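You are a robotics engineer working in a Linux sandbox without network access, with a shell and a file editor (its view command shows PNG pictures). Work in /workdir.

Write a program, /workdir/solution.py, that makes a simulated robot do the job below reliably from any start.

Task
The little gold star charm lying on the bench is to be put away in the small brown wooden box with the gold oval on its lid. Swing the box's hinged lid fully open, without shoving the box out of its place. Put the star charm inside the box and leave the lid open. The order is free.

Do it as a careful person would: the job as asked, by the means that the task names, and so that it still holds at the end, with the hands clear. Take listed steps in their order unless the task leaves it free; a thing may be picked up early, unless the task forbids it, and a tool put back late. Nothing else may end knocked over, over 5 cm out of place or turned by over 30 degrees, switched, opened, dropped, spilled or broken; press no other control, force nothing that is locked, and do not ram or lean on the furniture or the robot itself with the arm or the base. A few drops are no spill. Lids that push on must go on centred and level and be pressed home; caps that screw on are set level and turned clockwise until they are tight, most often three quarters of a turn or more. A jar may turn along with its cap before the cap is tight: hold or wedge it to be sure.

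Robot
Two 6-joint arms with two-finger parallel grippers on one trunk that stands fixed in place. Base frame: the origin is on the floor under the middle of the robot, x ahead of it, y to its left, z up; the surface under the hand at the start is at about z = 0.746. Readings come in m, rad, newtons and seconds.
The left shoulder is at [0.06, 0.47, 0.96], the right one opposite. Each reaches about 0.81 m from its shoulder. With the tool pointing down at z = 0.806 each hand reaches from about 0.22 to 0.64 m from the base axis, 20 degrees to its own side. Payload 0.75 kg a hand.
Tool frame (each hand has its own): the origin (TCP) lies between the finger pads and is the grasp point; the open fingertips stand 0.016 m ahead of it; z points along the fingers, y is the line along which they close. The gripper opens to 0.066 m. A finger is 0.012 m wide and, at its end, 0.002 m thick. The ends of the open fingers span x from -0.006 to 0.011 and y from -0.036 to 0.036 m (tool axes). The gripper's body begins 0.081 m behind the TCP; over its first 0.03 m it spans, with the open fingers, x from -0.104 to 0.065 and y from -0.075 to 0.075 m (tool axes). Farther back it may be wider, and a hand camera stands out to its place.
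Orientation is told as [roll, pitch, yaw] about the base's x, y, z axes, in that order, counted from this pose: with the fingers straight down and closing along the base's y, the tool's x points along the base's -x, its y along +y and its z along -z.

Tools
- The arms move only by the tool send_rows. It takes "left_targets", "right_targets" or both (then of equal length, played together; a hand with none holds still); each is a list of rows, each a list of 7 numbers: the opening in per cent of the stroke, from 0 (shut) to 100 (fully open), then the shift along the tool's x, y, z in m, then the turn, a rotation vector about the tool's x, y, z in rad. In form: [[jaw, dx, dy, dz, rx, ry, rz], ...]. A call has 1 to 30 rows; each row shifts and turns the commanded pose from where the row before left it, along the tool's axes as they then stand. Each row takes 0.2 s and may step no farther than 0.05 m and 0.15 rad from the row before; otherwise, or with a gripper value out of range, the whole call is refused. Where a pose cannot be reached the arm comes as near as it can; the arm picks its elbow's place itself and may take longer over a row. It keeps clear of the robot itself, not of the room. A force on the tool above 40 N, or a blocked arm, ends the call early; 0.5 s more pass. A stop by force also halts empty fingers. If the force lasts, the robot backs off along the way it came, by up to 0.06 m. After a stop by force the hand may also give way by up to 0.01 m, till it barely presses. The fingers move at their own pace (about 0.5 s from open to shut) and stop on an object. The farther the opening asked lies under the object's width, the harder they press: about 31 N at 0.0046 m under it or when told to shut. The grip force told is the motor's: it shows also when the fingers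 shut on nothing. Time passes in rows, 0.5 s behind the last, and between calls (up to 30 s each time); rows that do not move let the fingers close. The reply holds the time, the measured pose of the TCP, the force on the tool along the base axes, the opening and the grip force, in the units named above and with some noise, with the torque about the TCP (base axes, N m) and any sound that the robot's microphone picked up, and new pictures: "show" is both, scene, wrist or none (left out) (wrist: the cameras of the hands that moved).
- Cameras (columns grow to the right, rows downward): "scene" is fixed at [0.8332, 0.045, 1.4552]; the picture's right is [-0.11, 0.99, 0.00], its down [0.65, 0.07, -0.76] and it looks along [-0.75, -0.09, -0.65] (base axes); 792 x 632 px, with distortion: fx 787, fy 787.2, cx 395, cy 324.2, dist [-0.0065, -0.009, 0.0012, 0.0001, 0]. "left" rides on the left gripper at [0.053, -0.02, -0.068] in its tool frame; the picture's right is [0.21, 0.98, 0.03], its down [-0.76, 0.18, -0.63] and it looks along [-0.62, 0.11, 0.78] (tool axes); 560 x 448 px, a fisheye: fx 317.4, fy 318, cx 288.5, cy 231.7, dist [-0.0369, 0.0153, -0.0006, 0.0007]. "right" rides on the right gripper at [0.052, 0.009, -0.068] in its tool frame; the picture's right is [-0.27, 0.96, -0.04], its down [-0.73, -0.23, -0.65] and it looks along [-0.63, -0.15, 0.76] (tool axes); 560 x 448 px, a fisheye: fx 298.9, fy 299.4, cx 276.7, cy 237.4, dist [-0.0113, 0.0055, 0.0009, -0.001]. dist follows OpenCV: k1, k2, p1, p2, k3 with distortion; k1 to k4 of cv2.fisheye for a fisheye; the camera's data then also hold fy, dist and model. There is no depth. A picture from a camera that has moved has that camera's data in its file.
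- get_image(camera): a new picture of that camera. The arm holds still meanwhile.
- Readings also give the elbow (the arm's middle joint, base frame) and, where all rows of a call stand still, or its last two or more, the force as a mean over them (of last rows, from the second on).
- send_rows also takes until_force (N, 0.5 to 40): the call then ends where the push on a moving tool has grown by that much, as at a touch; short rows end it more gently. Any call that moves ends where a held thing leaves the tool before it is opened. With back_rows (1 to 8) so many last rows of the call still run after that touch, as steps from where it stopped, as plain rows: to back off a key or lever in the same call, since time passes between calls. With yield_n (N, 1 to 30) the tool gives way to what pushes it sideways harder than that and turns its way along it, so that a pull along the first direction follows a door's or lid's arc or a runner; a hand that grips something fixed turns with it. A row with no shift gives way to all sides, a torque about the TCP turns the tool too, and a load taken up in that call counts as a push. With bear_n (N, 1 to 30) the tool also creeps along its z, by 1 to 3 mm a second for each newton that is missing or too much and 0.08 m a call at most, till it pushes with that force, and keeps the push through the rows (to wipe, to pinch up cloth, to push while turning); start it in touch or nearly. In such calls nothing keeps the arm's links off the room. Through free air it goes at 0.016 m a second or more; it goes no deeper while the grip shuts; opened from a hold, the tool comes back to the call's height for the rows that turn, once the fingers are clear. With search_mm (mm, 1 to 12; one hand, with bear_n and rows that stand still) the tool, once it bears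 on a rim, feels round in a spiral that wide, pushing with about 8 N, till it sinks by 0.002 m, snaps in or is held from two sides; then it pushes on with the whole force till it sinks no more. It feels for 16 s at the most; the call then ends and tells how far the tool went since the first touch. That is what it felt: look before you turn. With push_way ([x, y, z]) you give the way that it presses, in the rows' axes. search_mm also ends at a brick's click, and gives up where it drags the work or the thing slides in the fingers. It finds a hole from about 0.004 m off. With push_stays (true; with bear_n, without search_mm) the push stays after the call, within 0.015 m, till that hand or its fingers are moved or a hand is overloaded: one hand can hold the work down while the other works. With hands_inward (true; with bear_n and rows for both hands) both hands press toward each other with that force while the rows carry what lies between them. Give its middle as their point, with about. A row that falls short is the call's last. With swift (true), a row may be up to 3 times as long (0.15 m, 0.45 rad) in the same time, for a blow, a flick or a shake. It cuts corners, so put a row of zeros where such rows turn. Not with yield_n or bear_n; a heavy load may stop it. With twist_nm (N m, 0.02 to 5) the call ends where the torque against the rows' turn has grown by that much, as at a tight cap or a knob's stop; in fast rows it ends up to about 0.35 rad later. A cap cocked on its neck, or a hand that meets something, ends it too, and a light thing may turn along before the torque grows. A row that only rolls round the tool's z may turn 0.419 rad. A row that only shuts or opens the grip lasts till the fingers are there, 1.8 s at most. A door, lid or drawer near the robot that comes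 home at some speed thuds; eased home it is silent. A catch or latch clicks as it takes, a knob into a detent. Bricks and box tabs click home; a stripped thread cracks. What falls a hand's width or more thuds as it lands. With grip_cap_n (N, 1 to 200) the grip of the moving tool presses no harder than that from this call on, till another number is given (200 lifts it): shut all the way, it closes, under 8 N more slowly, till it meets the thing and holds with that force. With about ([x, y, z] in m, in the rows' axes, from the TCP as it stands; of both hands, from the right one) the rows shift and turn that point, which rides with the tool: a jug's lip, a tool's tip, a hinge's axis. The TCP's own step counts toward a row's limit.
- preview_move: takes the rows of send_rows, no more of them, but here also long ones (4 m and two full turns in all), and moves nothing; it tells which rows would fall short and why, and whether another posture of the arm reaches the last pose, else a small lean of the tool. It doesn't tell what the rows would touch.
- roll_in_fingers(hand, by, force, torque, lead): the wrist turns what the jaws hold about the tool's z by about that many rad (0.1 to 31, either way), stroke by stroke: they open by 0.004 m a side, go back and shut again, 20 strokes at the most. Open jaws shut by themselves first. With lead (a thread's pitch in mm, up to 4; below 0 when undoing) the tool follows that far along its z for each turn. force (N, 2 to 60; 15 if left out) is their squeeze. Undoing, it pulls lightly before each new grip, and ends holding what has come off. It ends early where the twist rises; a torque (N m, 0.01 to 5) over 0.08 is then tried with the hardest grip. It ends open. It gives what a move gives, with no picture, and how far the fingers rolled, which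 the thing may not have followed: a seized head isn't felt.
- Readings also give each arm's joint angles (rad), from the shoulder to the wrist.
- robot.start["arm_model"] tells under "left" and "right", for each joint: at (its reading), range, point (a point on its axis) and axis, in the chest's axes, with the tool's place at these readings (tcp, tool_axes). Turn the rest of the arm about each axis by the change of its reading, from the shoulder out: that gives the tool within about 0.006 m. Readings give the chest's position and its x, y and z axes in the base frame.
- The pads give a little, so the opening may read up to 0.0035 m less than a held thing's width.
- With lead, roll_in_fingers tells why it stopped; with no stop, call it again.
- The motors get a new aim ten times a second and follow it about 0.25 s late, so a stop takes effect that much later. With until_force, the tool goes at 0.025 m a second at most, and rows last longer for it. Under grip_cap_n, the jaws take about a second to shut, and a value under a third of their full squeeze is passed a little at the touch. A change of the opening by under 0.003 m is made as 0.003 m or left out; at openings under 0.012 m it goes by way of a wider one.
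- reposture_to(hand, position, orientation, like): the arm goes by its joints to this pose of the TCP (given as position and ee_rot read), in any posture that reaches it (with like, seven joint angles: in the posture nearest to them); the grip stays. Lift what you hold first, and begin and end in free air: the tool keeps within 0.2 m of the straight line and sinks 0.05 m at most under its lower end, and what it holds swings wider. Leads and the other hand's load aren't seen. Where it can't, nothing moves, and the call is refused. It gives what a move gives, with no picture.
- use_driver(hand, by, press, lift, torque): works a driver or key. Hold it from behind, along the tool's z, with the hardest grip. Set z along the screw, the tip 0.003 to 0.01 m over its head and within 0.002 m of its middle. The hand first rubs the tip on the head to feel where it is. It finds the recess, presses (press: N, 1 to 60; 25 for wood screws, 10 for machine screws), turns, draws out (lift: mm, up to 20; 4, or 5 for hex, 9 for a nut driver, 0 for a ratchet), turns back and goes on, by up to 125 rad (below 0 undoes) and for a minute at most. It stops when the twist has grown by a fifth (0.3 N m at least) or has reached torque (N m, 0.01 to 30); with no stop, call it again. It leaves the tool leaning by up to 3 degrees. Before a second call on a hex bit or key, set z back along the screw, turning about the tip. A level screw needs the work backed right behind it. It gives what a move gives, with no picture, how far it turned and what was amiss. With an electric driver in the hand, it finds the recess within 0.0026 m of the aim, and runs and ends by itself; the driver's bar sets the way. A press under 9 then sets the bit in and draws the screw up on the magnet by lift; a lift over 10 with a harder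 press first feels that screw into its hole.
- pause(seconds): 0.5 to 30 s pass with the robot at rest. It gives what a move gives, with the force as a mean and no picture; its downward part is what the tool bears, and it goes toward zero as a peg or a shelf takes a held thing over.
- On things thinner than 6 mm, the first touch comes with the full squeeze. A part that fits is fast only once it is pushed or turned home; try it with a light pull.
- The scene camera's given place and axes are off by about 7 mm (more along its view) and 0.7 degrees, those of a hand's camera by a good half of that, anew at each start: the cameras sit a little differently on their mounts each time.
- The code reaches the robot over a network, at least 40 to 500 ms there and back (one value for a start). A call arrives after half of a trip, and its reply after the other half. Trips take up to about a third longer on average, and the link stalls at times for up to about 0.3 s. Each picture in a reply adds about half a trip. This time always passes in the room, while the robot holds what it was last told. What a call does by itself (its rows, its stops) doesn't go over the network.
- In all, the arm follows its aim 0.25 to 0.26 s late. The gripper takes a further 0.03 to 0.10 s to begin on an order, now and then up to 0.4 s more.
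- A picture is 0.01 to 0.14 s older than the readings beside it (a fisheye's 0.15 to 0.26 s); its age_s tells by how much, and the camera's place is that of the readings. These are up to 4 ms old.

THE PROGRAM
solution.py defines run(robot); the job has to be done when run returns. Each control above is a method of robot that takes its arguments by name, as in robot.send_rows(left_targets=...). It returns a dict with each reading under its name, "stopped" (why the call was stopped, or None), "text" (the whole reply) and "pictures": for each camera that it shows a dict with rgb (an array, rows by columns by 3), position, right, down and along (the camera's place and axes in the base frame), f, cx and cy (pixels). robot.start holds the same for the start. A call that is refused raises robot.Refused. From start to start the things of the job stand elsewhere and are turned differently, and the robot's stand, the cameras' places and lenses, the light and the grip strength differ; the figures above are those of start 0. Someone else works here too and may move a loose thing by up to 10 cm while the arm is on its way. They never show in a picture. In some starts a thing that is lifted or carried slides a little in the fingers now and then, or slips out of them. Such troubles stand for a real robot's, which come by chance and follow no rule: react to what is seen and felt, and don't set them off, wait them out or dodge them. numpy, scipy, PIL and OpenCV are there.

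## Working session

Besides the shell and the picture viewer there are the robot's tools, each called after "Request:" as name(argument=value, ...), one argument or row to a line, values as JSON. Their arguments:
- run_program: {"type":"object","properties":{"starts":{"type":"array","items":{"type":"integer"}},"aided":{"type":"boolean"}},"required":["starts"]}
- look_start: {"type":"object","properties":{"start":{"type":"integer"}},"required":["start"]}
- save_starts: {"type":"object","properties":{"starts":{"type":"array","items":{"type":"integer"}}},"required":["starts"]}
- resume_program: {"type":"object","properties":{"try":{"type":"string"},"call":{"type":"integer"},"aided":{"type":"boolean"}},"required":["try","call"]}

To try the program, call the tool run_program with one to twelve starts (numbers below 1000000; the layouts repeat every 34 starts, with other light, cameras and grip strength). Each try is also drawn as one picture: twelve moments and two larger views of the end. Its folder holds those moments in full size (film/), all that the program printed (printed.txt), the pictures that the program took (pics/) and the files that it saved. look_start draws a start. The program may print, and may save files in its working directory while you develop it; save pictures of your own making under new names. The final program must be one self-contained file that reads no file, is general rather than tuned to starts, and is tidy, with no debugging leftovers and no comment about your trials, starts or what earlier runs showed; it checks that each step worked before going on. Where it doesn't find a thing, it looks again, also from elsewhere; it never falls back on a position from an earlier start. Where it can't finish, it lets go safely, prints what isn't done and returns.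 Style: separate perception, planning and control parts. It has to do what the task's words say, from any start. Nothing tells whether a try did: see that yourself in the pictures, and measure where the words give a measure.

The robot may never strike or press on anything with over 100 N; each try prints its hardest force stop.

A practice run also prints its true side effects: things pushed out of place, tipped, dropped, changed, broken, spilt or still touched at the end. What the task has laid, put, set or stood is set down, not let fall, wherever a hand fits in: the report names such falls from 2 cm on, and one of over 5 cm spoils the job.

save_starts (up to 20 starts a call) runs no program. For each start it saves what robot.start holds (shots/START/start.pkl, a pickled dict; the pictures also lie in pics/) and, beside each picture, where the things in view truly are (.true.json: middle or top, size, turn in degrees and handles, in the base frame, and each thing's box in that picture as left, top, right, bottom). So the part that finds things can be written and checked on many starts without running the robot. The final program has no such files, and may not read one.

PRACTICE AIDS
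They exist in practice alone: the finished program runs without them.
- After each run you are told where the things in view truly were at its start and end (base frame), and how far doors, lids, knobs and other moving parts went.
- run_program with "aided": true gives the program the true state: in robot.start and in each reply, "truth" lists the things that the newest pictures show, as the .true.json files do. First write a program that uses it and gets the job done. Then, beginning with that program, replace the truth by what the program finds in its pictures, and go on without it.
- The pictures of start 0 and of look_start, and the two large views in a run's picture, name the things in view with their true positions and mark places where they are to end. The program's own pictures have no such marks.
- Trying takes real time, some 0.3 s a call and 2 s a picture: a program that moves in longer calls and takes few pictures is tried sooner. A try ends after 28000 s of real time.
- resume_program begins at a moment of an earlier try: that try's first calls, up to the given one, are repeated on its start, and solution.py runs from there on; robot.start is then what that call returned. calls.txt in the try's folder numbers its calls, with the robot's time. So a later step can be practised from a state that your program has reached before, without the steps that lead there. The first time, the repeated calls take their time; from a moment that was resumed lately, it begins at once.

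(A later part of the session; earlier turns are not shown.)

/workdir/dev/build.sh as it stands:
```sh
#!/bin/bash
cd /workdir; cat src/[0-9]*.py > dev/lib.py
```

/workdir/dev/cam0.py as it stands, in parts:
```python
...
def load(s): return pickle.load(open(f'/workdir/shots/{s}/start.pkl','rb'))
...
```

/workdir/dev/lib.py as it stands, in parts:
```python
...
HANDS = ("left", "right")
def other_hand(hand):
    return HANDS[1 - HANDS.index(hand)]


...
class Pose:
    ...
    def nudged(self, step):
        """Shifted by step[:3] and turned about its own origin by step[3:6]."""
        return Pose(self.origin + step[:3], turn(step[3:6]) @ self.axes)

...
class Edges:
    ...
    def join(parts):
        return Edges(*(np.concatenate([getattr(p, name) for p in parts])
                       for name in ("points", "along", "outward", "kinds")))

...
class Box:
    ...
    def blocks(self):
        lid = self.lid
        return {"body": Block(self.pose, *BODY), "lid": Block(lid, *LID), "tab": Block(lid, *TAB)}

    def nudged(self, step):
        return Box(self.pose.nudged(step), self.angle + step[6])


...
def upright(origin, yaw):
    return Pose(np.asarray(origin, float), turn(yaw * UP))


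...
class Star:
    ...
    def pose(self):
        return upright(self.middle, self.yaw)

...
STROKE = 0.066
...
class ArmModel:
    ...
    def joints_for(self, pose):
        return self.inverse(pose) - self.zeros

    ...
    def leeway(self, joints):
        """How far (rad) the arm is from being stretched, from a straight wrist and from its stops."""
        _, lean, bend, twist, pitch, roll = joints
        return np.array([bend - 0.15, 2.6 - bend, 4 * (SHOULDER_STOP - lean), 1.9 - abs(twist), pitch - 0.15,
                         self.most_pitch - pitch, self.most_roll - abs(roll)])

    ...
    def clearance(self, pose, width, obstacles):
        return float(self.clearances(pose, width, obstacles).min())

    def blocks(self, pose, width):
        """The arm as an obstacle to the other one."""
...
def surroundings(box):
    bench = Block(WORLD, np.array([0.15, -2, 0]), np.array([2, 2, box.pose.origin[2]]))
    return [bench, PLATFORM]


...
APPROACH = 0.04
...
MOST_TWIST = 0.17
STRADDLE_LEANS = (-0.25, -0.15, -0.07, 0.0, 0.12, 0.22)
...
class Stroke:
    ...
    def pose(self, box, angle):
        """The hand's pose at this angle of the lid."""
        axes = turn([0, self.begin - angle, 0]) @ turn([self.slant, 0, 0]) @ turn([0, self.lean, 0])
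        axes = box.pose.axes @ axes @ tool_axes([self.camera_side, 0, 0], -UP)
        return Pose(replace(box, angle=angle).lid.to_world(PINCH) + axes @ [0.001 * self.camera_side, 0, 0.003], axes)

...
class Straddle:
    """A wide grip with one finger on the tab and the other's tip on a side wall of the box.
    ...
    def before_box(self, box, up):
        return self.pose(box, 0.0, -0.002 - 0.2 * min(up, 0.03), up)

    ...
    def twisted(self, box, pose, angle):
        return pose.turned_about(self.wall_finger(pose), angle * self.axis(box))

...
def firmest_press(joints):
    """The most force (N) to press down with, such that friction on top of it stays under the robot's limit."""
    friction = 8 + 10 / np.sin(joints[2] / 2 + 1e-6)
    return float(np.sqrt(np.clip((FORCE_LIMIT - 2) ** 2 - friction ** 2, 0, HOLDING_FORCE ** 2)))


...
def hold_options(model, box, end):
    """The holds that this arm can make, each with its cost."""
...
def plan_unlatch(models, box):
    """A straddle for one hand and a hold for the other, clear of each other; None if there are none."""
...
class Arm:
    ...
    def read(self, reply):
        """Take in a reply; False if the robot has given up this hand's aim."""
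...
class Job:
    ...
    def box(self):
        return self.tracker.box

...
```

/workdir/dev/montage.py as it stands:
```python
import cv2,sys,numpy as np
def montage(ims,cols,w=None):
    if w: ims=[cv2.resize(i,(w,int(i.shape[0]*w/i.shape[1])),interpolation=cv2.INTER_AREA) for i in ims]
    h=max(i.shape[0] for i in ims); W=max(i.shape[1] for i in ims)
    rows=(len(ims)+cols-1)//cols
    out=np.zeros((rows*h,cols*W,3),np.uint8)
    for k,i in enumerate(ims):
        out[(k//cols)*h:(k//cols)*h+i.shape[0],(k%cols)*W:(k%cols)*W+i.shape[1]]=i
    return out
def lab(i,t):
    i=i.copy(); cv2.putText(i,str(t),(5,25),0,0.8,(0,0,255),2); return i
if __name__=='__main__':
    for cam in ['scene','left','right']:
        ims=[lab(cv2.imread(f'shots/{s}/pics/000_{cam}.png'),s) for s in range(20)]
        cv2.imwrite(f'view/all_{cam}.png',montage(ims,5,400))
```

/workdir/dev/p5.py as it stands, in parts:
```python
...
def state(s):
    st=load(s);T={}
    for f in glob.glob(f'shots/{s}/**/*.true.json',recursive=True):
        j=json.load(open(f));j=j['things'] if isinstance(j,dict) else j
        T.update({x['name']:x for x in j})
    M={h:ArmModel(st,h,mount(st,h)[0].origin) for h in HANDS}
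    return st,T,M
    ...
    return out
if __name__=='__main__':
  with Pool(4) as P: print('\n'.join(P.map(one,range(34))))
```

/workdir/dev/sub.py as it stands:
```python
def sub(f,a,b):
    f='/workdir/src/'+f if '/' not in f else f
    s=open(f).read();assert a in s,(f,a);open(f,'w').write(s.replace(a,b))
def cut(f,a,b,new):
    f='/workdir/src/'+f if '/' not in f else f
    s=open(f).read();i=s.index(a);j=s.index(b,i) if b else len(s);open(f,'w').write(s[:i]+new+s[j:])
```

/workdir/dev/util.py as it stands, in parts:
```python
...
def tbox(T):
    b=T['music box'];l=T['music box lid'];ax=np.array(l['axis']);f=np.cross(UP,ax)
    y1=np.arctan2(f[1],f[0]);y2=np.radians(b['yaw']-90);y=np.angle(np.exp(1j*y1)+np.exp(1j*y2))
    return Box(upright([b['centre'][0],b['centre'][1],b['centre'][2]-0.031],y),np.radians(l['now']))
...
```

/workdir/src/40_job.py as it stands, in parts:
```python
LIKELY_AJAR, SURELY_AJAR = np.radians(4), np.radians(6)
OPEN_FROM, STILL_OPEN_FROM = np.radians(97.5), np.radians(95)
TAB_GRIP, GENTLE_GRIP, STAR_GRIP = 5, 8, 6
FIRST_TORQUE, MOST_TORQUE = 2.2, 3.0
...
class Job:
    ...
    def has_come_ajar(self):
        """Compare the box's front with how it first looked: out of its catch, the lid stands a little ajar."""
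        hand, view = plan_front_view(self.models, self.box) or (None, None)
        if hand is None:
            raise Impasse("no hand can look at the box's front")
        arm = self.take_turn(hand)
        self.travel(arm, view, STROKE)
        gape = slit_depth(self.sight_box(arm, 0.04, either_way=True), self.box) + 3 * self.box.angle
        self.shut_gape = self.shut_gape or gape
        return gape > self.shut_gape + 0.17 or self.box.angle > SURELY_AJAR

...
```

```bash
cd /workdir && cat > dev/q2.py <<'E'
from util import *
from p5 import state
import os,re
from multiprocessing import Pool
A={}
for d in glob.glob('shots/*'):
    s=int(d.split('/')[1])
    for f in glob.glob(d+'/**/*.true.json',recursive=True):
        j=json.load(open(f));j=j['things'] if isinstance(j,dict) else j
        for x in j:
            if x['name']=='music box lid': A[s]=x['now']
for f in glob.glob('runs/*/out.txt'):
    s=int(re.search(r'start(\d+)',f)[1]);m=re.search(r'  lid ([-\d.]+) box',open(f).read())
    if m and s not in A: A[s]=float(m[1])
def one(s):
    st,T,M=state(s);box=replace(tbox(T),angle=0.);rng=np.random.default_rng(s);n=0
    for k in range(6):
        b=replace(box,pose=box.pose.nudged(np.r_[rng.normal(0,.007,3),0,0,rng.normal(0,.02)]))
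        n+=plan_unlatch(M,b) is not None
    return f"{s} ok {n}/6 {box.pose.origin[:2]} {np.degrees(box.yaw):.0f} "+' '.join(f'{A[k]:.0f}' for k in sorted(A) if k%34==s)
if __name__=='__main__':
  with Pool(2) as P: print('\n'.join(P.map(one,range(34))))
  print(sorted(round(a,1) for a in A.values() if a>0.5),sum(a<.5 for a in A.values()))
E
time OMP_NUM_THREADS=1 python dev/q2.py
```

```text
0 ok 6/6 [0.28 0.13] -8 7 7 7 7
1 ok 6/6 [0.33 0.  ] 8 -0 -0 -0 -0 -0 -0 -0
2 ok 6/6 [ 0.35 -0.  ] -128 -0 -0 -0 -0 -0 -0
3 ok 6/6 [0.3  0.15] 89 -0 -0 -0 -0 -0 -0 -0
4 ok 6/6 [ 0.34 -0.03] -8 12 12 12 12
5 ok 6/6 [0.36 0.14] -120 18 18 18 18
6 ok 6/6 [0.32 0.18] -45 -0 -0 -0 -0 -0
7 ok 4/6 [0.37 0.2 ] -66 13 13 13 13
8 ok 0/6 [0.38 0.21] -80 9 9 9 9
9 ok 6/6 [0.3  0.08] 166 7 7 7 7
10 ok 6/6 [0.37 0.14] -157 -0 -0 -0 -0 -0 -0
11 ok 6/6 [ 0.3  -0.06] 63 17 17 17 17 17
12 ok 6/6 [0.37 0.13] 106 10 10 10 10
13 ok 6/6 [ 0.39 -0.03] -38 7 7 7 7
14 ok 6/6 [0.42 0.  ] 44 -0 -0 -0 -0 -0 -0 -0
15 ok 6/6 [ 0.4  -0.02] -83 -0 -0 -0 -0 -0 -0
16 ok 6/6 [0.39 0.1 ] 149 9 9 9 9
17 ok 6/6 [0.31 0.1 ] -38 -0 -0 -0 -0 -0
18 ok 6/6 [0.3  0.01] 1 9 9 9 9
19 ok 6/6 [0.31 0.15] 104 -0 -0 -0 -0 -0 -0
20 ok 6/6 [0.39 0.11] -11 14 14 14
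21 ok 6/6 [0.34 0.12] -18 18 18 18
22 ok 6/6 [0.31 0.04] -150 -0 -0 -0 -0
23 ok 6/6 [0.27 0.06] 92 -0 -0 -0 -0 -0
24 ok 0/6 [0.36 0.28] -107 5 5
25 ok 6/6 [0.41 0.1 ] -7 -0 -0 -0
26 ok 6/6 [0.34 0.17] -146 11 11 11
27 ok 6/6 [ 0.28 -0.02] 88 10 10
28 ok 6/6 [0.35 0.18] -170 8 8
29 ok 6/6 [0.39 0.08] 2 10 10
30 ok 6/6 [0.31 0.02] 119 11 11
31 ok 6/6 [0.29 0.2 ] 25 19 19 19
32 ok 6/6 [ 0.38 -0.01] -52 8 8
33 ok 4/6 [0.33 0.25] -169 16 16 16
[5.3, 5.3, 6.6, 6.6, 6.6, 6.6, 6.8, 6.8, 6.8, 6.8, 7.4, 7.4, 7.4, 7.4, 7.7, 7.7, 8.3, 8.3, 9.1, 9.1, 9.1, 9.1, 9.2, 9.2, 9.2, 9.2, 9.3, 9.3, 9.3, 9.3, 9.8, 9.8, 9.8, 9.8, 10.2, 10.2, 10.2, 10.2, 10.9, 10.9, 11.2, 11.2, 11.2, 12.0, 12.0, 12.0, 12.0, 13.1, 13.1, 13.1, 13.1, 13.9, 13.9, 13.9, 15.7, 15.7, 15.7, 17.3, 17.3, 17.3, 17.3, 17.3, 18.1, 18.1, 18.1, 18.2, 18.2, 18.2, 18.2, 19.2, 19.2, 19.2] 67
real	1m5.354s
user	1m59.796s
sys	0m0.515s
```

```bash
cd /workdir && sed -n 200,216p src/12_box.py; python - <<'E'
import glob,re,numpy as np
R=[];S=[]
for f in sorted(glob.glob('runs/0[4-6]*/out.txt')):
    t=open(f).read()
    for m in re.finditer(r'k slit_depth (\d+) ([-\d.]+) facing ([\d.]+) a ([-\d.]+)  lid ([-\d.]+)',t): R.append((f[5:-8],*map(float,m.groups())))
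    m=re.search(r'sight \d+ .*?\] lid ([-\d.]+) box .*?  lid ([-\d.]+)',t)
    if m: S.append((float(m[2]),float(m[1]),f[5:-8]))
for r in sorted(R,key=lambda r:r[2]+3*np.radians(r[4])): print(f'{r[2]+3*np.radians(r[4]):.2f}:{r[5]:.1f}({r[2]:.2f},{r[4]:.1f})',end='  ')
print()
print([s[:2] for s in sorted(S) if s[0]<10])
E
```

```text
        return box
    turned = fit_box(picture, Box(box.pose @ upright(np.zeros(3), np.pi), 0.0), spread)
    gain = turned.score + brass_evidence(picture, turned) - box.score - brass_evidence(picture, box)
    return turned if gain > trust else box


def slit_depth(picture, box):
    """How much darker than its banks (0 to 1) the seam is between the lid and the box's front."""
    seam = np.stack(np.meshgrid(BODY[1][0], np.linspace(-0.052, 0.052, 27), np.linspace(0.054, 0.076, 45)), -1)[:, 0]
    pixels = picture.project(box.pose.to_world(seam))
    light = cv2.blur(sample(picture.rgb, pixels)[..., 0], (5, 1)) + 0.02
    banks = np.minimum(np.maximum.accumulate(light, 1), np.maximum.accumulate(light[:, ::-1], 1)[:, ::-1])
    depths = 1 - (light / banks).min(1)[picture.shows(pixels).all(1)]
    return float(np.median(depths)) if len(depths) else 0.0


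def box_spread(tilt, lid=0.25):
0.03:-0.0(0.14,-2.1)  0.03:-0.0(0.09,-1.1)  0.06:-0.0(0.18,-2.2)  0.13:-0.0(0.12,0.2)  0.15:-0.0(0.15,0.0)  0.15:-0.0(0.21,-1.1)  0.17:-0.0(0.16,0.1)  0.19:-0.0(0.15,0.7)  0.19:-0.0(0.17,0.4)  0.19:-0.0(0.20,-0.1)  0.20:-0.0(0.19,0.2)  0.20:-0.0(0.22,-0.3)  0.21:-0.0(0.13,1.5)  0.21:-0.0(0.19,0.4)  0.22:-0.0(0.20,0.3)  0.22:-0.0(0.21,0.2)  0.22:-0.0(0.25,-0.5)  0.23:-0.0(0.18,0.9)  0.23:-0.0(0.16,1.3)  0.24:-0.0(0.17,1.3)  0.24:-0.0(0.23,0.2)  0.24:-0.0(0.17,1.4)  0.25:-0.0(0.23,0.3)  0.25:-0.0(0.29,-0.8)  0.25:-0.0(0.23,0.4)  0.25:-0.0(0.18,1.4)  0.26:-0.0(0.26,0.0)  0.26:-0.0(0.20,1.2)  0.26:-0.0(0.18,1.6)  0.27:-0.0(0.30,-0.6)  0.27:-0.0(0.18,1.7)  0.27:-0.0(0.23,0.8)  0.27:-0.0(0.18,1.8)  0.27:-0.0(0.29,-0.3)  0.28:-0.0(0.22,1.1)  0.28:-0.0(0.23,1.0)  0.29:-0.0(0.24,0.9)  0.29:-0.0(0.23,1.1)  0.29:-0.0(0.25,0.8)  0.29:-0.0(0.25,0.8)  0.29:-0.0(0.19,2.0)  0.30:-0.0(0.16,2.6)  0.30:-0.0(0.25,0.9)  0.30:-0.0(0.25,0.9)  0.30:-0.0(0.24,1.1)  0.30:-0.0(0.19,2.1)  0.30:-0.0(0.25,1.0)  0.31:-0.0(0.26,0.9)  0.31:-0.0(0.26,0.9)  0.31:-0.0(0.26,0.9)  0.31:-0.0(0.15,3.1)  0.32:-0.0(0.28,0.7)  0.32:-0.0(0.27,0.9)  0.33:-0.0(0.30,0.5)  0.33:-0.0(0.30,0.6)  0.33:-0.0(0.15,3.5)  0.33:-0.0(0.15,3.5)  0.34:-0.0(0.27,1.3)  0.34:-0.0(0.31,0.6)  0.36:-0.0(0.21,2.9)  0.38:-0.0(0.35,0.5)  0.38:-0.0(0.34,0.8)  0.40:-0.0(0.26,2.6)  0.40:-0.0(0.36,0.8)  0.43:-0.0(0.34,1.7)  0.46:-0.0(0.38,1.6)  0.46:-0.0(0.37,1.8)  0.47:-0.0(0.38,1.8)  0.47:-0.0(0.37,2.0)  0.48:-0.0(0.38,1.9)  0.49:-0.0(0.40,1.8)  0.50:0.0(0.43,1.3)  0.51:-0.0(0.38,2.5)  0.57:-0.0(0.43,2.6)  0.57:-0.0(0.42,2.9)  0.59:2.6(0.56,0.5)  0.60:2.6(0.48,2.3)  0.63:2.6(0.49,2.7)  0.65:2.6(0.50,2.8)  0.66:2.6(0.56,1.9)  0.66:2.6(0.57,1.8)  0.67:2.6(0.53,2.6)  0.68:2.6(0.56,2.3)  0.69:2.6(0.56,2.5)  0.69:2.6(0.55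,2.7)  0.70:2.6(0.57,2.5)  0.70:2.6(0.54,3.1)  0.71:2.6(0.59,2.2)  0.71:2.5(0.56,2.8)  0.71:2.6(0.57,2.7)  0.72:2.6(0.59,2.5)  0.72:2.6(0.62,2.0)  0.73:2.6(0.58,2.8)  0.73:2.5(0.60,2.5)  0.73:2.6(0.57,3.1)  0.74:2.6(0.59,2.8)  0.74:2.6(0.62,2.3)  0.75:2.5(0.55,3.8)  0.75:2.6(0.62,2.5)  0.75:2.6(0.61,2.7)  0.75:2.6(0.65,2.0)  0.76:2.6(0.61,2.8)  0.76:2.6(0.60,3.0)  0.77:2.6(0.62,2.9)  0.77:2.5(0.60,3.3)  0.78:2.6(0.63,2.8)  0.78:2.6(0.61,3.2)  0.78:2.6(0.60,3.4)  0.78:2.6(0.57,4.0)  0.78:2.6(0.61,3.3)  0.78:2.6(0.60,3.5)  0.78:2.6(0.60,3.5)  0.79:2.6(0.64,2.8)  0.79:2.6(0.61,3.5)  0.80:2.6(0.66,2.7)  0.80:2.6(0.63,3.3)  0.81:2.6(0.64,3.2)  0.81:2.6(0.69,2.3)  0.81:2.6(0.64,3.3)  0.81:2.6(0.63,3.5)  0.82:2.6(0.60,4.2)  0.82:2.6(0.65,3.3)  0.83:2.6(0.70,2.5)  0.83:2.6(0.69,2.7)  0.84:2.6(0.61,4.3)  0.84:2.6(0.61,4.4)  0.84:2.6(0.67,3.3)  0.85:2.6(0.71,2.6)  0.85:2.6(0.68,3.2)  0.85:2.6(0.63,4.2)  0.85:2.6(0.66,3.7)  0.86:2.6(0.72,2.7)  0.91:2.6(0.71,3.9)  0.92:2.6(0.71,4.0)  0.94:5.3(0.78,3.1)  0.97:5.3(0.79,3.5)  0.99:5.3(0.81,3.5)  0.99:5.3(0.81,3.5)  1.17:5.9(0.82,6.7)  
[(-0.0, -2.6), (-0.0, -2.2), (-0.0, -1.9), (-0.0, -1.9), (-0.0, -1.8), (-0.0, -1.8), (-0.0, -1.8), (-0.0, -1.5), (-0.0, -1.2), (-0.0, -0.8), (-0.0, -0.8), (-0.0, -0.7), (-0.0, -0.7), (-0.0, -0.7), (-0.0, -0.6), (-0.0, -0.6), (-0.0, -0.6), (-0.0, -0.6), (-0.0, -0.5), (-0.0, -0.5), (-0.0, -0.4), (-0.0, -0.4), (-0.0, -0.3), (-0.0, -0.2), (-0.0, -0.1), (-0.0, -0.0), (-0.0, 0.0), (-0.0, -0.0), (-0.0, -0.0), (-0.0, -0.0), (-0.0, 0.1), (-0.0, 0.1), (-0.0, 0.1), (-0.0, 0.1), (-0.0, 0.2), (-0.0, 0.2), (-0.0, 0.2), (-0.0, 0.2), (-0.0, 0.3), (-0.0, 0.3), (-0.0, 0.4), (-0.0, 0.4), (-0.0, 0.5), (-0.0, 0.5), (-0.0, 0.5), (-0.0, 0.5), (-0.0, 0.5), (-0.0, 0.6), (-0.0, 0.6), (-0.0, 0.6), (-0.0, 0.8), (-0.0, 0.8), (-0.0,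 0.8), (-0.0, 0.9), (-0.0, 0.9), (-0.0, 0.9), (-0.0, 1.0), (-0.0, 1.0), (-0.0, 1.0), (-0.0, 1.1), (-0.0, 1.1), (-0.0, 1.2), (-0.0, 1.2), (-0.0, 1.2), (-0.0, 1.2), (-0.0, 1.3), (-0.0, 1.5), (-0.0, 1.7), (-0.0, 2.2), (5.3, 3.4), (6.6, 6.7), (6.8, 7.1), (6.8, 7.2), (6.8, 7.4), (7.4, 7.3), (7.4, 7.4), (7.7, 6.3), (8.3, 10.4), (9.1, 10.1), (9.1, 10.5), (9.1, 10.7), (9.2, 8.5), (9.2, 9.0), (9.3, 10.0), (9.3, 10.0), (9.3, 10.1), (9.8, 8.5), (9.8, 8.6), (9.8, 9.7), (9.8, 9.7)]
```

```bash
cd /workdir/dev && cat > ed.py <<'E'
from sub import *
f='40_job.py'
sub(f,'''LIKELY_AJAR, SURELY_AJAR = np.radians(4), np.radians(6)
''','''LIKELY_AJAR, SURELY_AJAR = np.radians(4), np.radians(6)
WIDE_GAPE = 0.75  # darker and higher than the seam of a shut lid looks in any light
''')
sub(f,"return gape > self.shut_gape + 0.17 or","return gape > min(self.shut_gape + 0.17, WIDE_GAPE) or")
E
python ed.py; cd ..; bash dev/build.sh; cat > dev/q3.py <<'E'
from util import *
from p5 import state
from multiprocessing import Pool
st,T,M=state(0)
def one(p):
    x,y=p;o=f'{x:.2f} {y:5.2f} '
    for yaw in range(-180,180,15):
        b=Box(upright([x,y,.75],np.radians(yaw)),0.);pl=plan_unlatch(M,b)
        o+='  . ' if pl is None else f" {pl[1].hand[0]}{firmest_press(M[pl[1].hand].joints_for(pl[1].pose(b))):2.0f}"
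    return o
if __name__=='__main__':
  print(' '*11+''.join(f'{y:4d}' for y in range(-180,180,15)))
  with Pool(2) as P: print('\n'.join(P.map(one,[(x,y) for y in (-.05,.05,.12,.17,.21,.25,.28) for x in (.28,.33,.38,.42) if np.hypot(x,y)<.47])))
E
time OMP_NUM_THREADS=1 python dev/q3.py
```

```text
           -180-165-150-135-120-105 -90 -75 -60 -45 -30 -15   0  15  30  45  60  75  90 105 120 135 150 165
0.28 -0.05  r25 r25 l25 l25 l25 l25 l25 l25 l25 l25 l25 l25 l25 l25 r25 r25 r25 r25 r25 r25 r25 r25 r25 l25
0.33 -0.05  r25 r25 l25 l25 l25 l25 l25 l25 l25 l25 l25 l25 l25 l25 l25 r25 r25 r25 r25 r25 r25 r25 r25 r25
0.38 -0.05  r25 l25 l25 l25 l25 l25 l25 l25 l25 l25 l25 l25 l25 l25 l25 r25 r25 r25 r25 r25 r25 r25 r25 r25
0.42 -0.05  r24 l25 l25 l25 l25 l25 l25 l25 l25 l25 l25 l25 l25 l25  .   .  r25 r25 r25 r25 r25 r25 r25 r25
0.28  0.05  l25 r25 l25 l25 l25 l25 l25 l25 l25 l25 l25 r25 r25 r25 r25 r25 r25 r25 r25 r25 r25 r25  .  l25
0.33  0.05  l25 l25 l25 l25 l25 l25 l25 l25 l25 l25 r25 r25 r25 r25 r25 r25 r25 r25 r25 r25 r25 r25 r25 r25
0.38  0.05  l25 l25 l25 l25 l25 l25 l25 l25 l25 l25 r25 r25 r25 r25 r25 r25 r25 r25 r25 r25 r25 r25 r25 r25
0.42  0.05  l24 l25 l25 l25 l25 l25 l25 l25 l25  .   .  r25 r25 r25 r25 r25 r25 r25 r25 r25 r25 r25 r25 r25
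0.28  0.12  r25 r25 l25 l25 l25 l25 l25 l25 l25 l25 r24 r25 r25 r25 r25 r25 r25 r25 r25 r25 r25 r25  .  r25
0.33  0.12  r25 l25 l25 l25 l25 l25 l25 l25 l25 r23 r25 r25 r25 r25 r25 r25 r25 r25 r25 r25 r25 r25 r25 r25
0.38  0.12  r25 l25 l25 l25 l25 l24 l25 l25 r24 r25 r25 r25 r25 r25 r25 r25 r25 r25 r25 r25 r25 r25 r25 r25
0.42  0.12  r20 l25 l25 l25 l25 l25 l25 l25 r25 r25 r25 r25 r25 r25 r25 r25 r24 r25 r25 r25 r25 r25 r25 r24
0.28  0.17  r25 r25  .  l25 l25 l25 l25 l25 l25 r24 r25 r21 r25 r25 r25 r25 r25 r25 r25 r25 r25 r25  .   . 
0.33  0.17  r24 r25 l25 l25 l25 l25 l25 l25 r11 r21 r24 r25 r25 r25 r25 r25 r24 r23 r25 r25 r25 r24 r24 r25
0.38  0.17  r24 r16 l25 l25 l25 l25 l25 l25 r21 r24 r20 r22 r24 r24 r24 r25 r25 r24 r25 r23 r24 r24 r22 r25
0.42  0.17  r17 r 0 l25 l25 l24 l25 l25 r 0 r16 r22 r24 r24 r25 r25 r25 r24 r22 r24 r24 r25 r25 r25 r25 r22
0.28  0.21  r25 r24  .   .  l25 l25 l25 l25 r 0 r 0 r15 r20 r25 r22 r23 r25 r24 r25 r20 r21 r22 r20  .   . 
0.33  0.21  r22 r16 r 0 l25 l25 l25 l25 l25  .  r 0 r22 r24 r25 r24 r24 r22 r23 r20 r24 r24 r24 r24 r23 r25
0.38  0.21  r 0 r 0  .  l25 l25 l25  .   .  r 0 r 9 r18 r24 r25 r23 r22 r20 r18 r22 r24 r25 r23 r23 r21 r18
0.42  0.21  r 0  .   .   .   .   .   .   .   .  r 0 r 6 r16 r17 r19 r17 r11 r 0 r13 r15 r17 r19 r17 r12 r 0
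0.28  0.25  r20 r 9  .   .   .  l25 l25  .   .   .  r 7 r17 r20 r22 r21 r24 r22 r19 r16 r20 r21 r22  .   . 
0.33  0.25  r 0  .   .   .   .   .   .   .   .   .  r18 r21 r22 r22 r22 r19 r12 r15 r20 r22 r22 r22 r20 r14
0.38  0.25   .   .   .   .   .   .   .   .   .  r 0 r 0 r 6 r12 r11 r 0 r 0 r 0 r 0 r 0 r12 r12 r 5 r 0 r 0
0.28  0.28   .   .   .   .   .   .   .   .   .   .  r 0 r 0 r 0 r21 r19 r15 r 8 r 0 r 0 r 0 r21 r19  .   . 
0.33  0.28  r 0  .   .   .   .   .   .   .   .   .  r 0 r 0 r 5 r 8 r 0 r 0  .  r 0 r 0 r 0 r 8 r 0 r 0 r 0
real	2m9.350s
user	4m14.067s
sys	0m0.107s
```

```bash
cd /workdir; cat > dev/q4.py <<'E'
from util import *
from p5 import state
st,T,M=state(0)
for x,y,yaw in [(.42,-.05,30),(.42,-.05,45),(.42,.05,-45),(.28,.05,150),(.28,.12,150),(.28,.17,150),(.28,.17,165),(.28,.17,-150),(.28,.21,-135),(.28,.21,165),(.33,.21,-60),(.38,.21,-90),(.38,.21,-75),(.33,.25,-105)]:
    b=Box(upright([x,y,.75],np.radians(yaw)),0.);print('==',x,y,yaw)
    for h,wall in itertools.product(HANDS,(1,-1)):
        m=M[h];o=M[other_hand(h)];holds=[hd for c,hd in hold_options(o,b,-wall) if np.isfinite(c)];rows=[]
        for side,lean in itertools.product((1,-1),(-.35,)+STRADDLE_LEANS+(.32,)):
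            s=Straddle(h,side,wall,lean);P=s.pose(b);lw=np.min([m.leeway(m.joints_for(p)) for p in [s.before_box(b,APPROACH),P,s.twisted(b,P,MOST_TWIST)]],0)
            cl=m.clearance(P,STROKE,surroundings(b));bl=m.blocks(P,STROKE)
            if lw.min()>0.03 and cl>-.015 and holds:
                gap=max(o.clearance(hd.pose(b),0,bl) for hd in holds)
                if gap>-.02: rows.append(f'   {h} wall {wall} side {side} lean {lean} lw {lw.argmin()}:{lw.min():.2f} plat {cl*1e3:.0f} gap {gap*1e3:.0f}')
        if rows: print('\n'.join(rows))
E
OMP_NUM_THREADS=1 python dev/q4.py; grep -ho "plan_unlatch.*lean=[-0-9.]*" runs/0[4-6]*/out.txt | sed 's/.*camera_side=//;s/, wall=[-0-9]*, lean=/ /' | sort | uniq -c
```

```text
== 0.42 -0.05 30
   right wall 1 side -1 lean -0.35 lw 0:0.07 plat 37 gap -5
   right wall -1 side -1 lean -0.35 lw 0:0.34 plat 37 gap 47
== 0.42 -0.05 45
   right wall -1 side -1 lean -0.35 lw 0:0.26 plat 37 gap 47
== 0.42 0.05 -45
   left wall 1 side -1 lean -0.35 lw 0:0.26 plat 37 gap 42
== 0.28 0.05 150
   left wall 1 side 1 lean -0.35 lw 4:0.76 plat -1 gap -8
   left wall 1 side 1 lean -0.25 lw 4:0.63 plat -4 gap -0
   left wall 1 side 1 lean -0.15 lw 4:0.52 plat -6 gap 10
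   left wall 1 side 1 lean -0.07 lw 4:0.43 plat -9 gap 18
   left wall 1 side 1 lean 0.0 lw 4:0.37 plat -13 gap 23
   left wall 1 side -1 lean -0.35 lw 6:0.50 plat -0 gap 33
   left wall 1 side -1 lean -0.25 lw 6:0.55 plat -3 gap 36
   left wall 1 side -1 lean -0.15 lw 6:0.62 plat -4 gap 42
   left wall 1 side -1 lean -0.07 lw 4:0.55 plat -7 gap 48
   left wall 1 side -1 lean 0.0 lw 4:0.47 plat -8 gap 51
   left wall 1 side -1 lean 0.12 lw 4:0.37 plat -9 gap 62
   left wall 1 side -1 lean 0.22 lw 4:0.31 plat -11 gap 71
   left wall -1 side 1 lean -0.35 lw 4:0.57 plat 5 gap 40
   left wall -1 side 1 lean -0.25 lw 4:0.45 plat -0 gap 48
   left wall -1 side 1 lean -0.15 lw 4:0.33 plat -7 gap 56
   left wall -1 side 1 lean -0.07 lw 4:0.26 plat -12 gap 63
   left wall -1 side -1 lean -0.25 lw 6:0.07 plat 2 gap 73
   left wall -1 side -1 lean -0.15 lw 6:0.20 plat -1 gap 77
   left wall -1 side -1 lean -0.07 lw 6:0.32 plat -3 gap 79
   left wall -1 side -1 lean 0.0 lw 4:0.38 plat -4 gap 80
   left wall -1 side -1 lean 0.12 lw 4:0.25 plat -8 gap 84
   left wall -1 side -1 lean 0.22 lw 4:0.17 plat -11 gap 87
   right wall 1 side 1 lean -0.35 lw 0:0.58 plat -1 gap 52
   right wall 1 side 1 lean -0.25 lw 0:0.53 plat -4 gap 60
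   right wall 1 side 1 lean -0.15 lw 0:0.48 plat -6 gap 65
   right wall 1 side 1 lean -0.07 lw 0:0.44 plat -11 gap 69
   right wall 1 side -1 lean -0.35 lw 0:0.63 plat -0 gap 53
   right wall 1 side -1 lean -0.25 lw 0:0.60 plat -3 gap 58
   right wall 1 side -1 lean -0.15 lw 0:0.55 plat -4 gap 64
   right wall 1 side -1 lean -0.07 lw 0:0.51 plat -7 gap 69
   right wall 1 side -1 lean 0.0 lw 0:0.48 plat -8 gap 73
   right wall 1 side -1 lean 0.12 lw 0:0.39 plat -9 gap 81
   right wall 1 side -1 lean 0.22 lw 0:0.31 plat -11 gap 87
== 0.28 0.12 150
   left wall 1 side 1 lean -0.35 lw 4:0.62 plat -1 gap -8
   left wall 1 side 1 lean -0.25 lw 4:0.50 plat -4 gap -1
   left wall 1 side 1 lean -0.15 lw 4:0.39 plat -6 gap 8
   left wall 1 side 1 lean -0.07 lw 4:0.30 plat -9 gap 15
   left wall 1 side 1 lean 0.0 lw 4:0.24 plat -13 gap 23
   left wall 1 side -1 lean -0.35 lw 6:0.42 plat -0 gap 32
   left wall 1 side -1 lean -0.25 lw 6:0.48 plat -3 gap 36
   left wall 1 side -1 lean -0.15 lw 4:0.52 plat -4 gap 42
   left wall 1 side -1 lean -0.07 lw 4:0.42 plat -7 gap 48
   left wall 1 side -1 lean 0.0 lw 4:0.35 plat -8 gap 51
   left wall 1 side -1 lean 0.12 lw 4:0.24 plat -9 gap 62
   left wall 1 side -1 lean 0.22 lw 4:0.19 plat -11 gap 71
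   left wall -1 side 1 lean -0.35 lw 4:0.48 plat 5 gap 40
   left wall -1 side 1 lean -0.25 lw 4:0.36 plat -0 gap 48
   left wall -1 side 1 lean -0.15 lw 4:0.24 plat -7 gap 56
   left wall -1 side 1 lean -0.07 lw 4:0.15 plat -12 gap 63
   left wall -1 side -1 lean -0.15 lw 6:0.06 plat -1 gap 77
   left wall -1 side -1 lean -0.07 lw 6:0.18 plat -3 gap 79
   left wall -1 side -1 lean 0.0 lw 4:0.27 plat -4 gap 80
   left wall -1 side -1 lean 0.12 lw 4:0.13 plat -8 gap 84
   left wall -1 side -1 lean 0.22 lw 4:0.06 plat -11 gap 87
== 0.28 0.17 150
   left wall 1 side 1 lean -0.35 lw 4:0.54 plat -1 gap -17
   left wall 1 side 1 lean -0.25 lw 4:0.42 plat -4 gap -15
   left wall 1 side 1 lean -0.15 lw 4:0.30 plat -6 gap -9
   left wall 1 side 1 lean -0.07 lw 4:0.22 plat -9 gap -2
   left wall 1 side 1 lean 0.0 lw 4:0.16 plat -13 gap 4
   left wall 1 side -1 lean -0.35 lw 6:0.35 plat -0 gap -2
   left wall 1 side -1 lean -0.25 lw 6:0.41 plat -3 gap 2
   left wall 1 side -1 lean -0.15 lw 4:0.44 plat -4 gap 10
   left wall 1 side -1 lean -0.07 lw 4:0.35 plat -7 gap 18
   left wall 1 side -1 lean 0.0 lw 4:0.27 plat -8 gap 23
   left wall 1 side -1 lean 0.12 lw 4:0.16 plat -9 gap 29
   left wall 1 side -1 lean 0.22 lw 4:0.12 plat -11 gap 34
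   left wall -1 side 1 lean -0.35 lw 4:0.44 plat 5 gap 40
   left wall -1 side 1 lean -0.25 lw 4:0.32 plat -0 gap 48
   left wall -1 side 1 lean -0.15 lw 4:0.19 plat -7 gap 56
   left wall -1 side 1 lean -0.07 lw 4:0.09 plat -12 gap 63
   left wall -1 side -1 lean -0.07 lw 6:0.04 plat -3 gap 79
   left wall -1 side -1 lean 0.0 lw 6:0.17 plat -4 gap 80
   left wall -1 side -1 lean 0.12 lw 4:0.06 plat -8 gap 84
== 0.28 0.17 165
   left wall 1 side 1 lean -0.15 lw 4:0.39 plat -4 gap -18
   left wall 1 side 1 lean -0.07 lw 4:0.34 plat -9 gap -13
   left wall 1 side 1 lean 0.0 lw 4:0.30 plat -13 gap -8
   left wall 1 side -1 lean -0.35 lw 6:0.60 plat 14 gap -19
   left wall 1 side -1 lean -0.25 lw 4:0.57 plat 10 gap -12
   left wall 1 side -1 lean -0.15 lw 4:0.47 plat 5 gap -9
   left wall 1 side -1 lean -0.07 lw 4:0.40 plat 1 gap -2
   left wall 1 side -1 lean 0.0 lw 4:0.34 plat -0 gap 4
   left wall 1 side -1 lean 0.12 lw 4:0.29 plat -4 gap 9
   left wall 1 side -1 lean 0.22 lw 4:0.30 plat -11 gap 13
   left wall -1 side 1 lean -0.35 lw 4:0.37 plat 2 gap 46
   left wall -1 side 1 lean -0.25 lw 4:0.27 plat -1 gap 52
   left wall -1 side 1 lean -0.15 lw 4:0.18 plat -7 gap 60
   left wall -1 side 1 lean -0.07 lw 4:0.14 plat -12 gap 66
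   left wall -1 side -1 lean -0.25 lw 6:0.14 plat 0 gap 69
   left wall -1 side -1 lean -0.15 lw 6:0.33 plat -3 gap 75
   left wall -1 side -1 lean -0.07 lw 4:0.29 plat -5 gap 81
   left wall -1 side -1 lean 0.0 lw 4:0.24 plat -5 gap 80
   left wall -1 side -1 lean 0.12 lw 4:0.17 plat -9 gap 84
   left wall -1 side -1 lean 0.22 lw 4:0.17 plat -12 gap 87
== 0.28 0.17 -150
   left wall -1 side 1 lean -0.35 lw 4:0.32 plat -1 gap 39
   left wall -1 side 1 lean -0.25 lw 4:0.38 plat -4 gap 43
   left wall -1 side 1 lean -0.15 lw 4:0.45 plat -7 gap 46
   left wall -1 side 1 lean -0.07 lw 4:0.53 plat -12 gap 49
   left wall -1 side -1 lean -0.35 lw 4:0.39 plat -0 gap 33
   left wall -1 side -1 lean -0.25 lw 4:0.40 plat -3 gap 33
   left wall -1 side -1 lean -0.15 lw 4:0.43 plat -4 gap 37
   left wall -1 side -1 lean -0.07 lw 4:0.47 plat -7 gap 42
   left wall -1 side -1 lean 0.0 lw 4:0.52 plat -8 gap 46
   left wall -1 side -1 lean 0.12 lw 4:0.60 plat -9 gap 54
   left wall -1 side -1 lean 0.22 lw 1:0.64 plat -11 gap 56
   right wall 1 side 1 lean -0.15 lw 0:0.16 plat -6 gap 66
   right wall 1 side 1 lean -0.07 lw 0:0.33 plat -11 gap 71
   right wall 1 side -1 lean 0.0 lw 0:0.15 plat -4 gap 75
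   right wall 1 side -1 lean 0.12 lw 0:0.42 plat -8 gap 81
   right wall 1 side -1 lean 0.22 lw 0:0.56 plat -11 gap 87
== 0.28 0.21 -135
   left wall -1 side 1 lean -0.35 lw 4:0.31 plat -8 gap -8
   left wall -1 side 1 lean -0.25 lw 4:0.40 plat -8 gap -6
   left wall -1 side 1 lean -0.15 lw 4:0.50 plat -10 gap -4
   left wall -1 side 1 lean -0.07 lw 1:0.56 plat -11 gap -5
   left wall -1 side -1 lean -0.35 lw 4:0.33 plat -7 gap -14
   left wall -1 side -1 lean -0.25 lw 4:0.37 plat -8 gap -13
   left wall -1 side -1 lean -0.15 lw 4:0.43 plat -9 gap -9
   left wall -1 side -1 lean -0.07 lw 4:0.50 plat -10 gap -7
   left wall -1 side -1 lean 0.0 lw 4:0.56 plat -11 gap -7
   left wall -1 side -1 lean 0.12 lw 1:0.60 plat -12 gap -5
   left wall -1 side -1 lean 0.22 lw 1:0.64 plat -13 gap 2
   right wall 1 side 1 lean 0.0 lw 2:0.07 plat -2 gap 73
   right wall 1 side 1 lean 0.12 lw 0:0.43 plat -8 gap 80
   right wall 1 side 1 lean 0.22 lw 4:0.47 plat -13 gap 82
   right wall 1 side 1 lean 0.32 lw 4:0.34 plat -15 gap 82
   right wall 1 side -1 lean 0.22 lw 0:0.36 plat -11 gap 85
== 0.28 0.21 165
   left wall -1 side 1 lean -0.35 lw 4:0.35 plat 2 gap 53
   left wall -1 side 1 lean -0.25 lw 4:0.24 plat -1 gap 55
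   left wall -1 side 1 lean -0.15 lw 4:0.14 plat -7 gap 62
   left wall -1 side 1 lean -0.07 lw 4:0.08 plat -12 gap 66
   left wall -1 side -1 lean -0.15 lw 6:0.20 plat -3 gap 76
   left wall -1 side -1 lean -0.07 lw 4:0.25 plat -5 gap 81
   left wall -1 side -1 lean 0.0 lw 4:0.19 plat -5 gap 80
   left wall -1 side -1 lean 0.12 lw 4:0.11 plat -9 gap 84
   left wall -1 side -1 lean 0.22 lw 4:0.12 plat -12 gap 87
== 0.33 0.21 -60
   left wall 1 side -1 lean 0.0 lw 5:0.90 plat 39 gap -18
   left wall 1 side -1 lean 0.12 lw 5:0.73 plat 41 gap -19
   left wall 1 side -1 lean 0.22 lw 5:0.59 plat 42 gap -14
   left wall 1 side -1 lean 0.32 lw 5:0.45 plat 44 gap -9
== 0.38 0.21 -90
   right wall -1 side 1 lean 0.22 lw 2:0.09 plat 41 gap 83
   right wall -1 side 1 lean 0.32 lw 0:0.40 plat 42 gap 82
== 0.38 0.21 -75
   left wall 1 side 1 lean 0.32 lw 5:0.19 plat 42 gap -19
== 0.33 0.25 -105
   right wall 1 side 1 lean 0.32 lw 2:0.04 plat 42 gap 82
   right wall -1 side 1 lean 0.32 lw 0:0.34 plat 15 gap 82
     14 -1 -0.07
      4 -1 -0.15
     56 -1 0.0
      5 1 0.0
      6 1 0.12
```

```bash
cd /workdir && cat dev/build.sh && bash dev/build.sh; cp dev/lib.py solution.py; cp solution.py old/clean_064.py; wc solution.py; awk 'length>120' solution.py | wc -l; python -m pyflakes solution.py 2>&1 | head; grep -n "WIDE_GAPE" solution.py
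```

```text
#!/bin/bash
cd /workdir; cat src/[0-9]*.py > dev/lib.py
 2115 11574 99463 solution.py
0
python3.13: No module named pyflakes
1655:WIDE_GAPE = 0.75  # darker and higher than the seam of a shut lid looks in any light
1863:        return gape > min(self.shut_gape + 0.17, WIDE_GAPE) or self.box.angle > SURELY_AJAR
```

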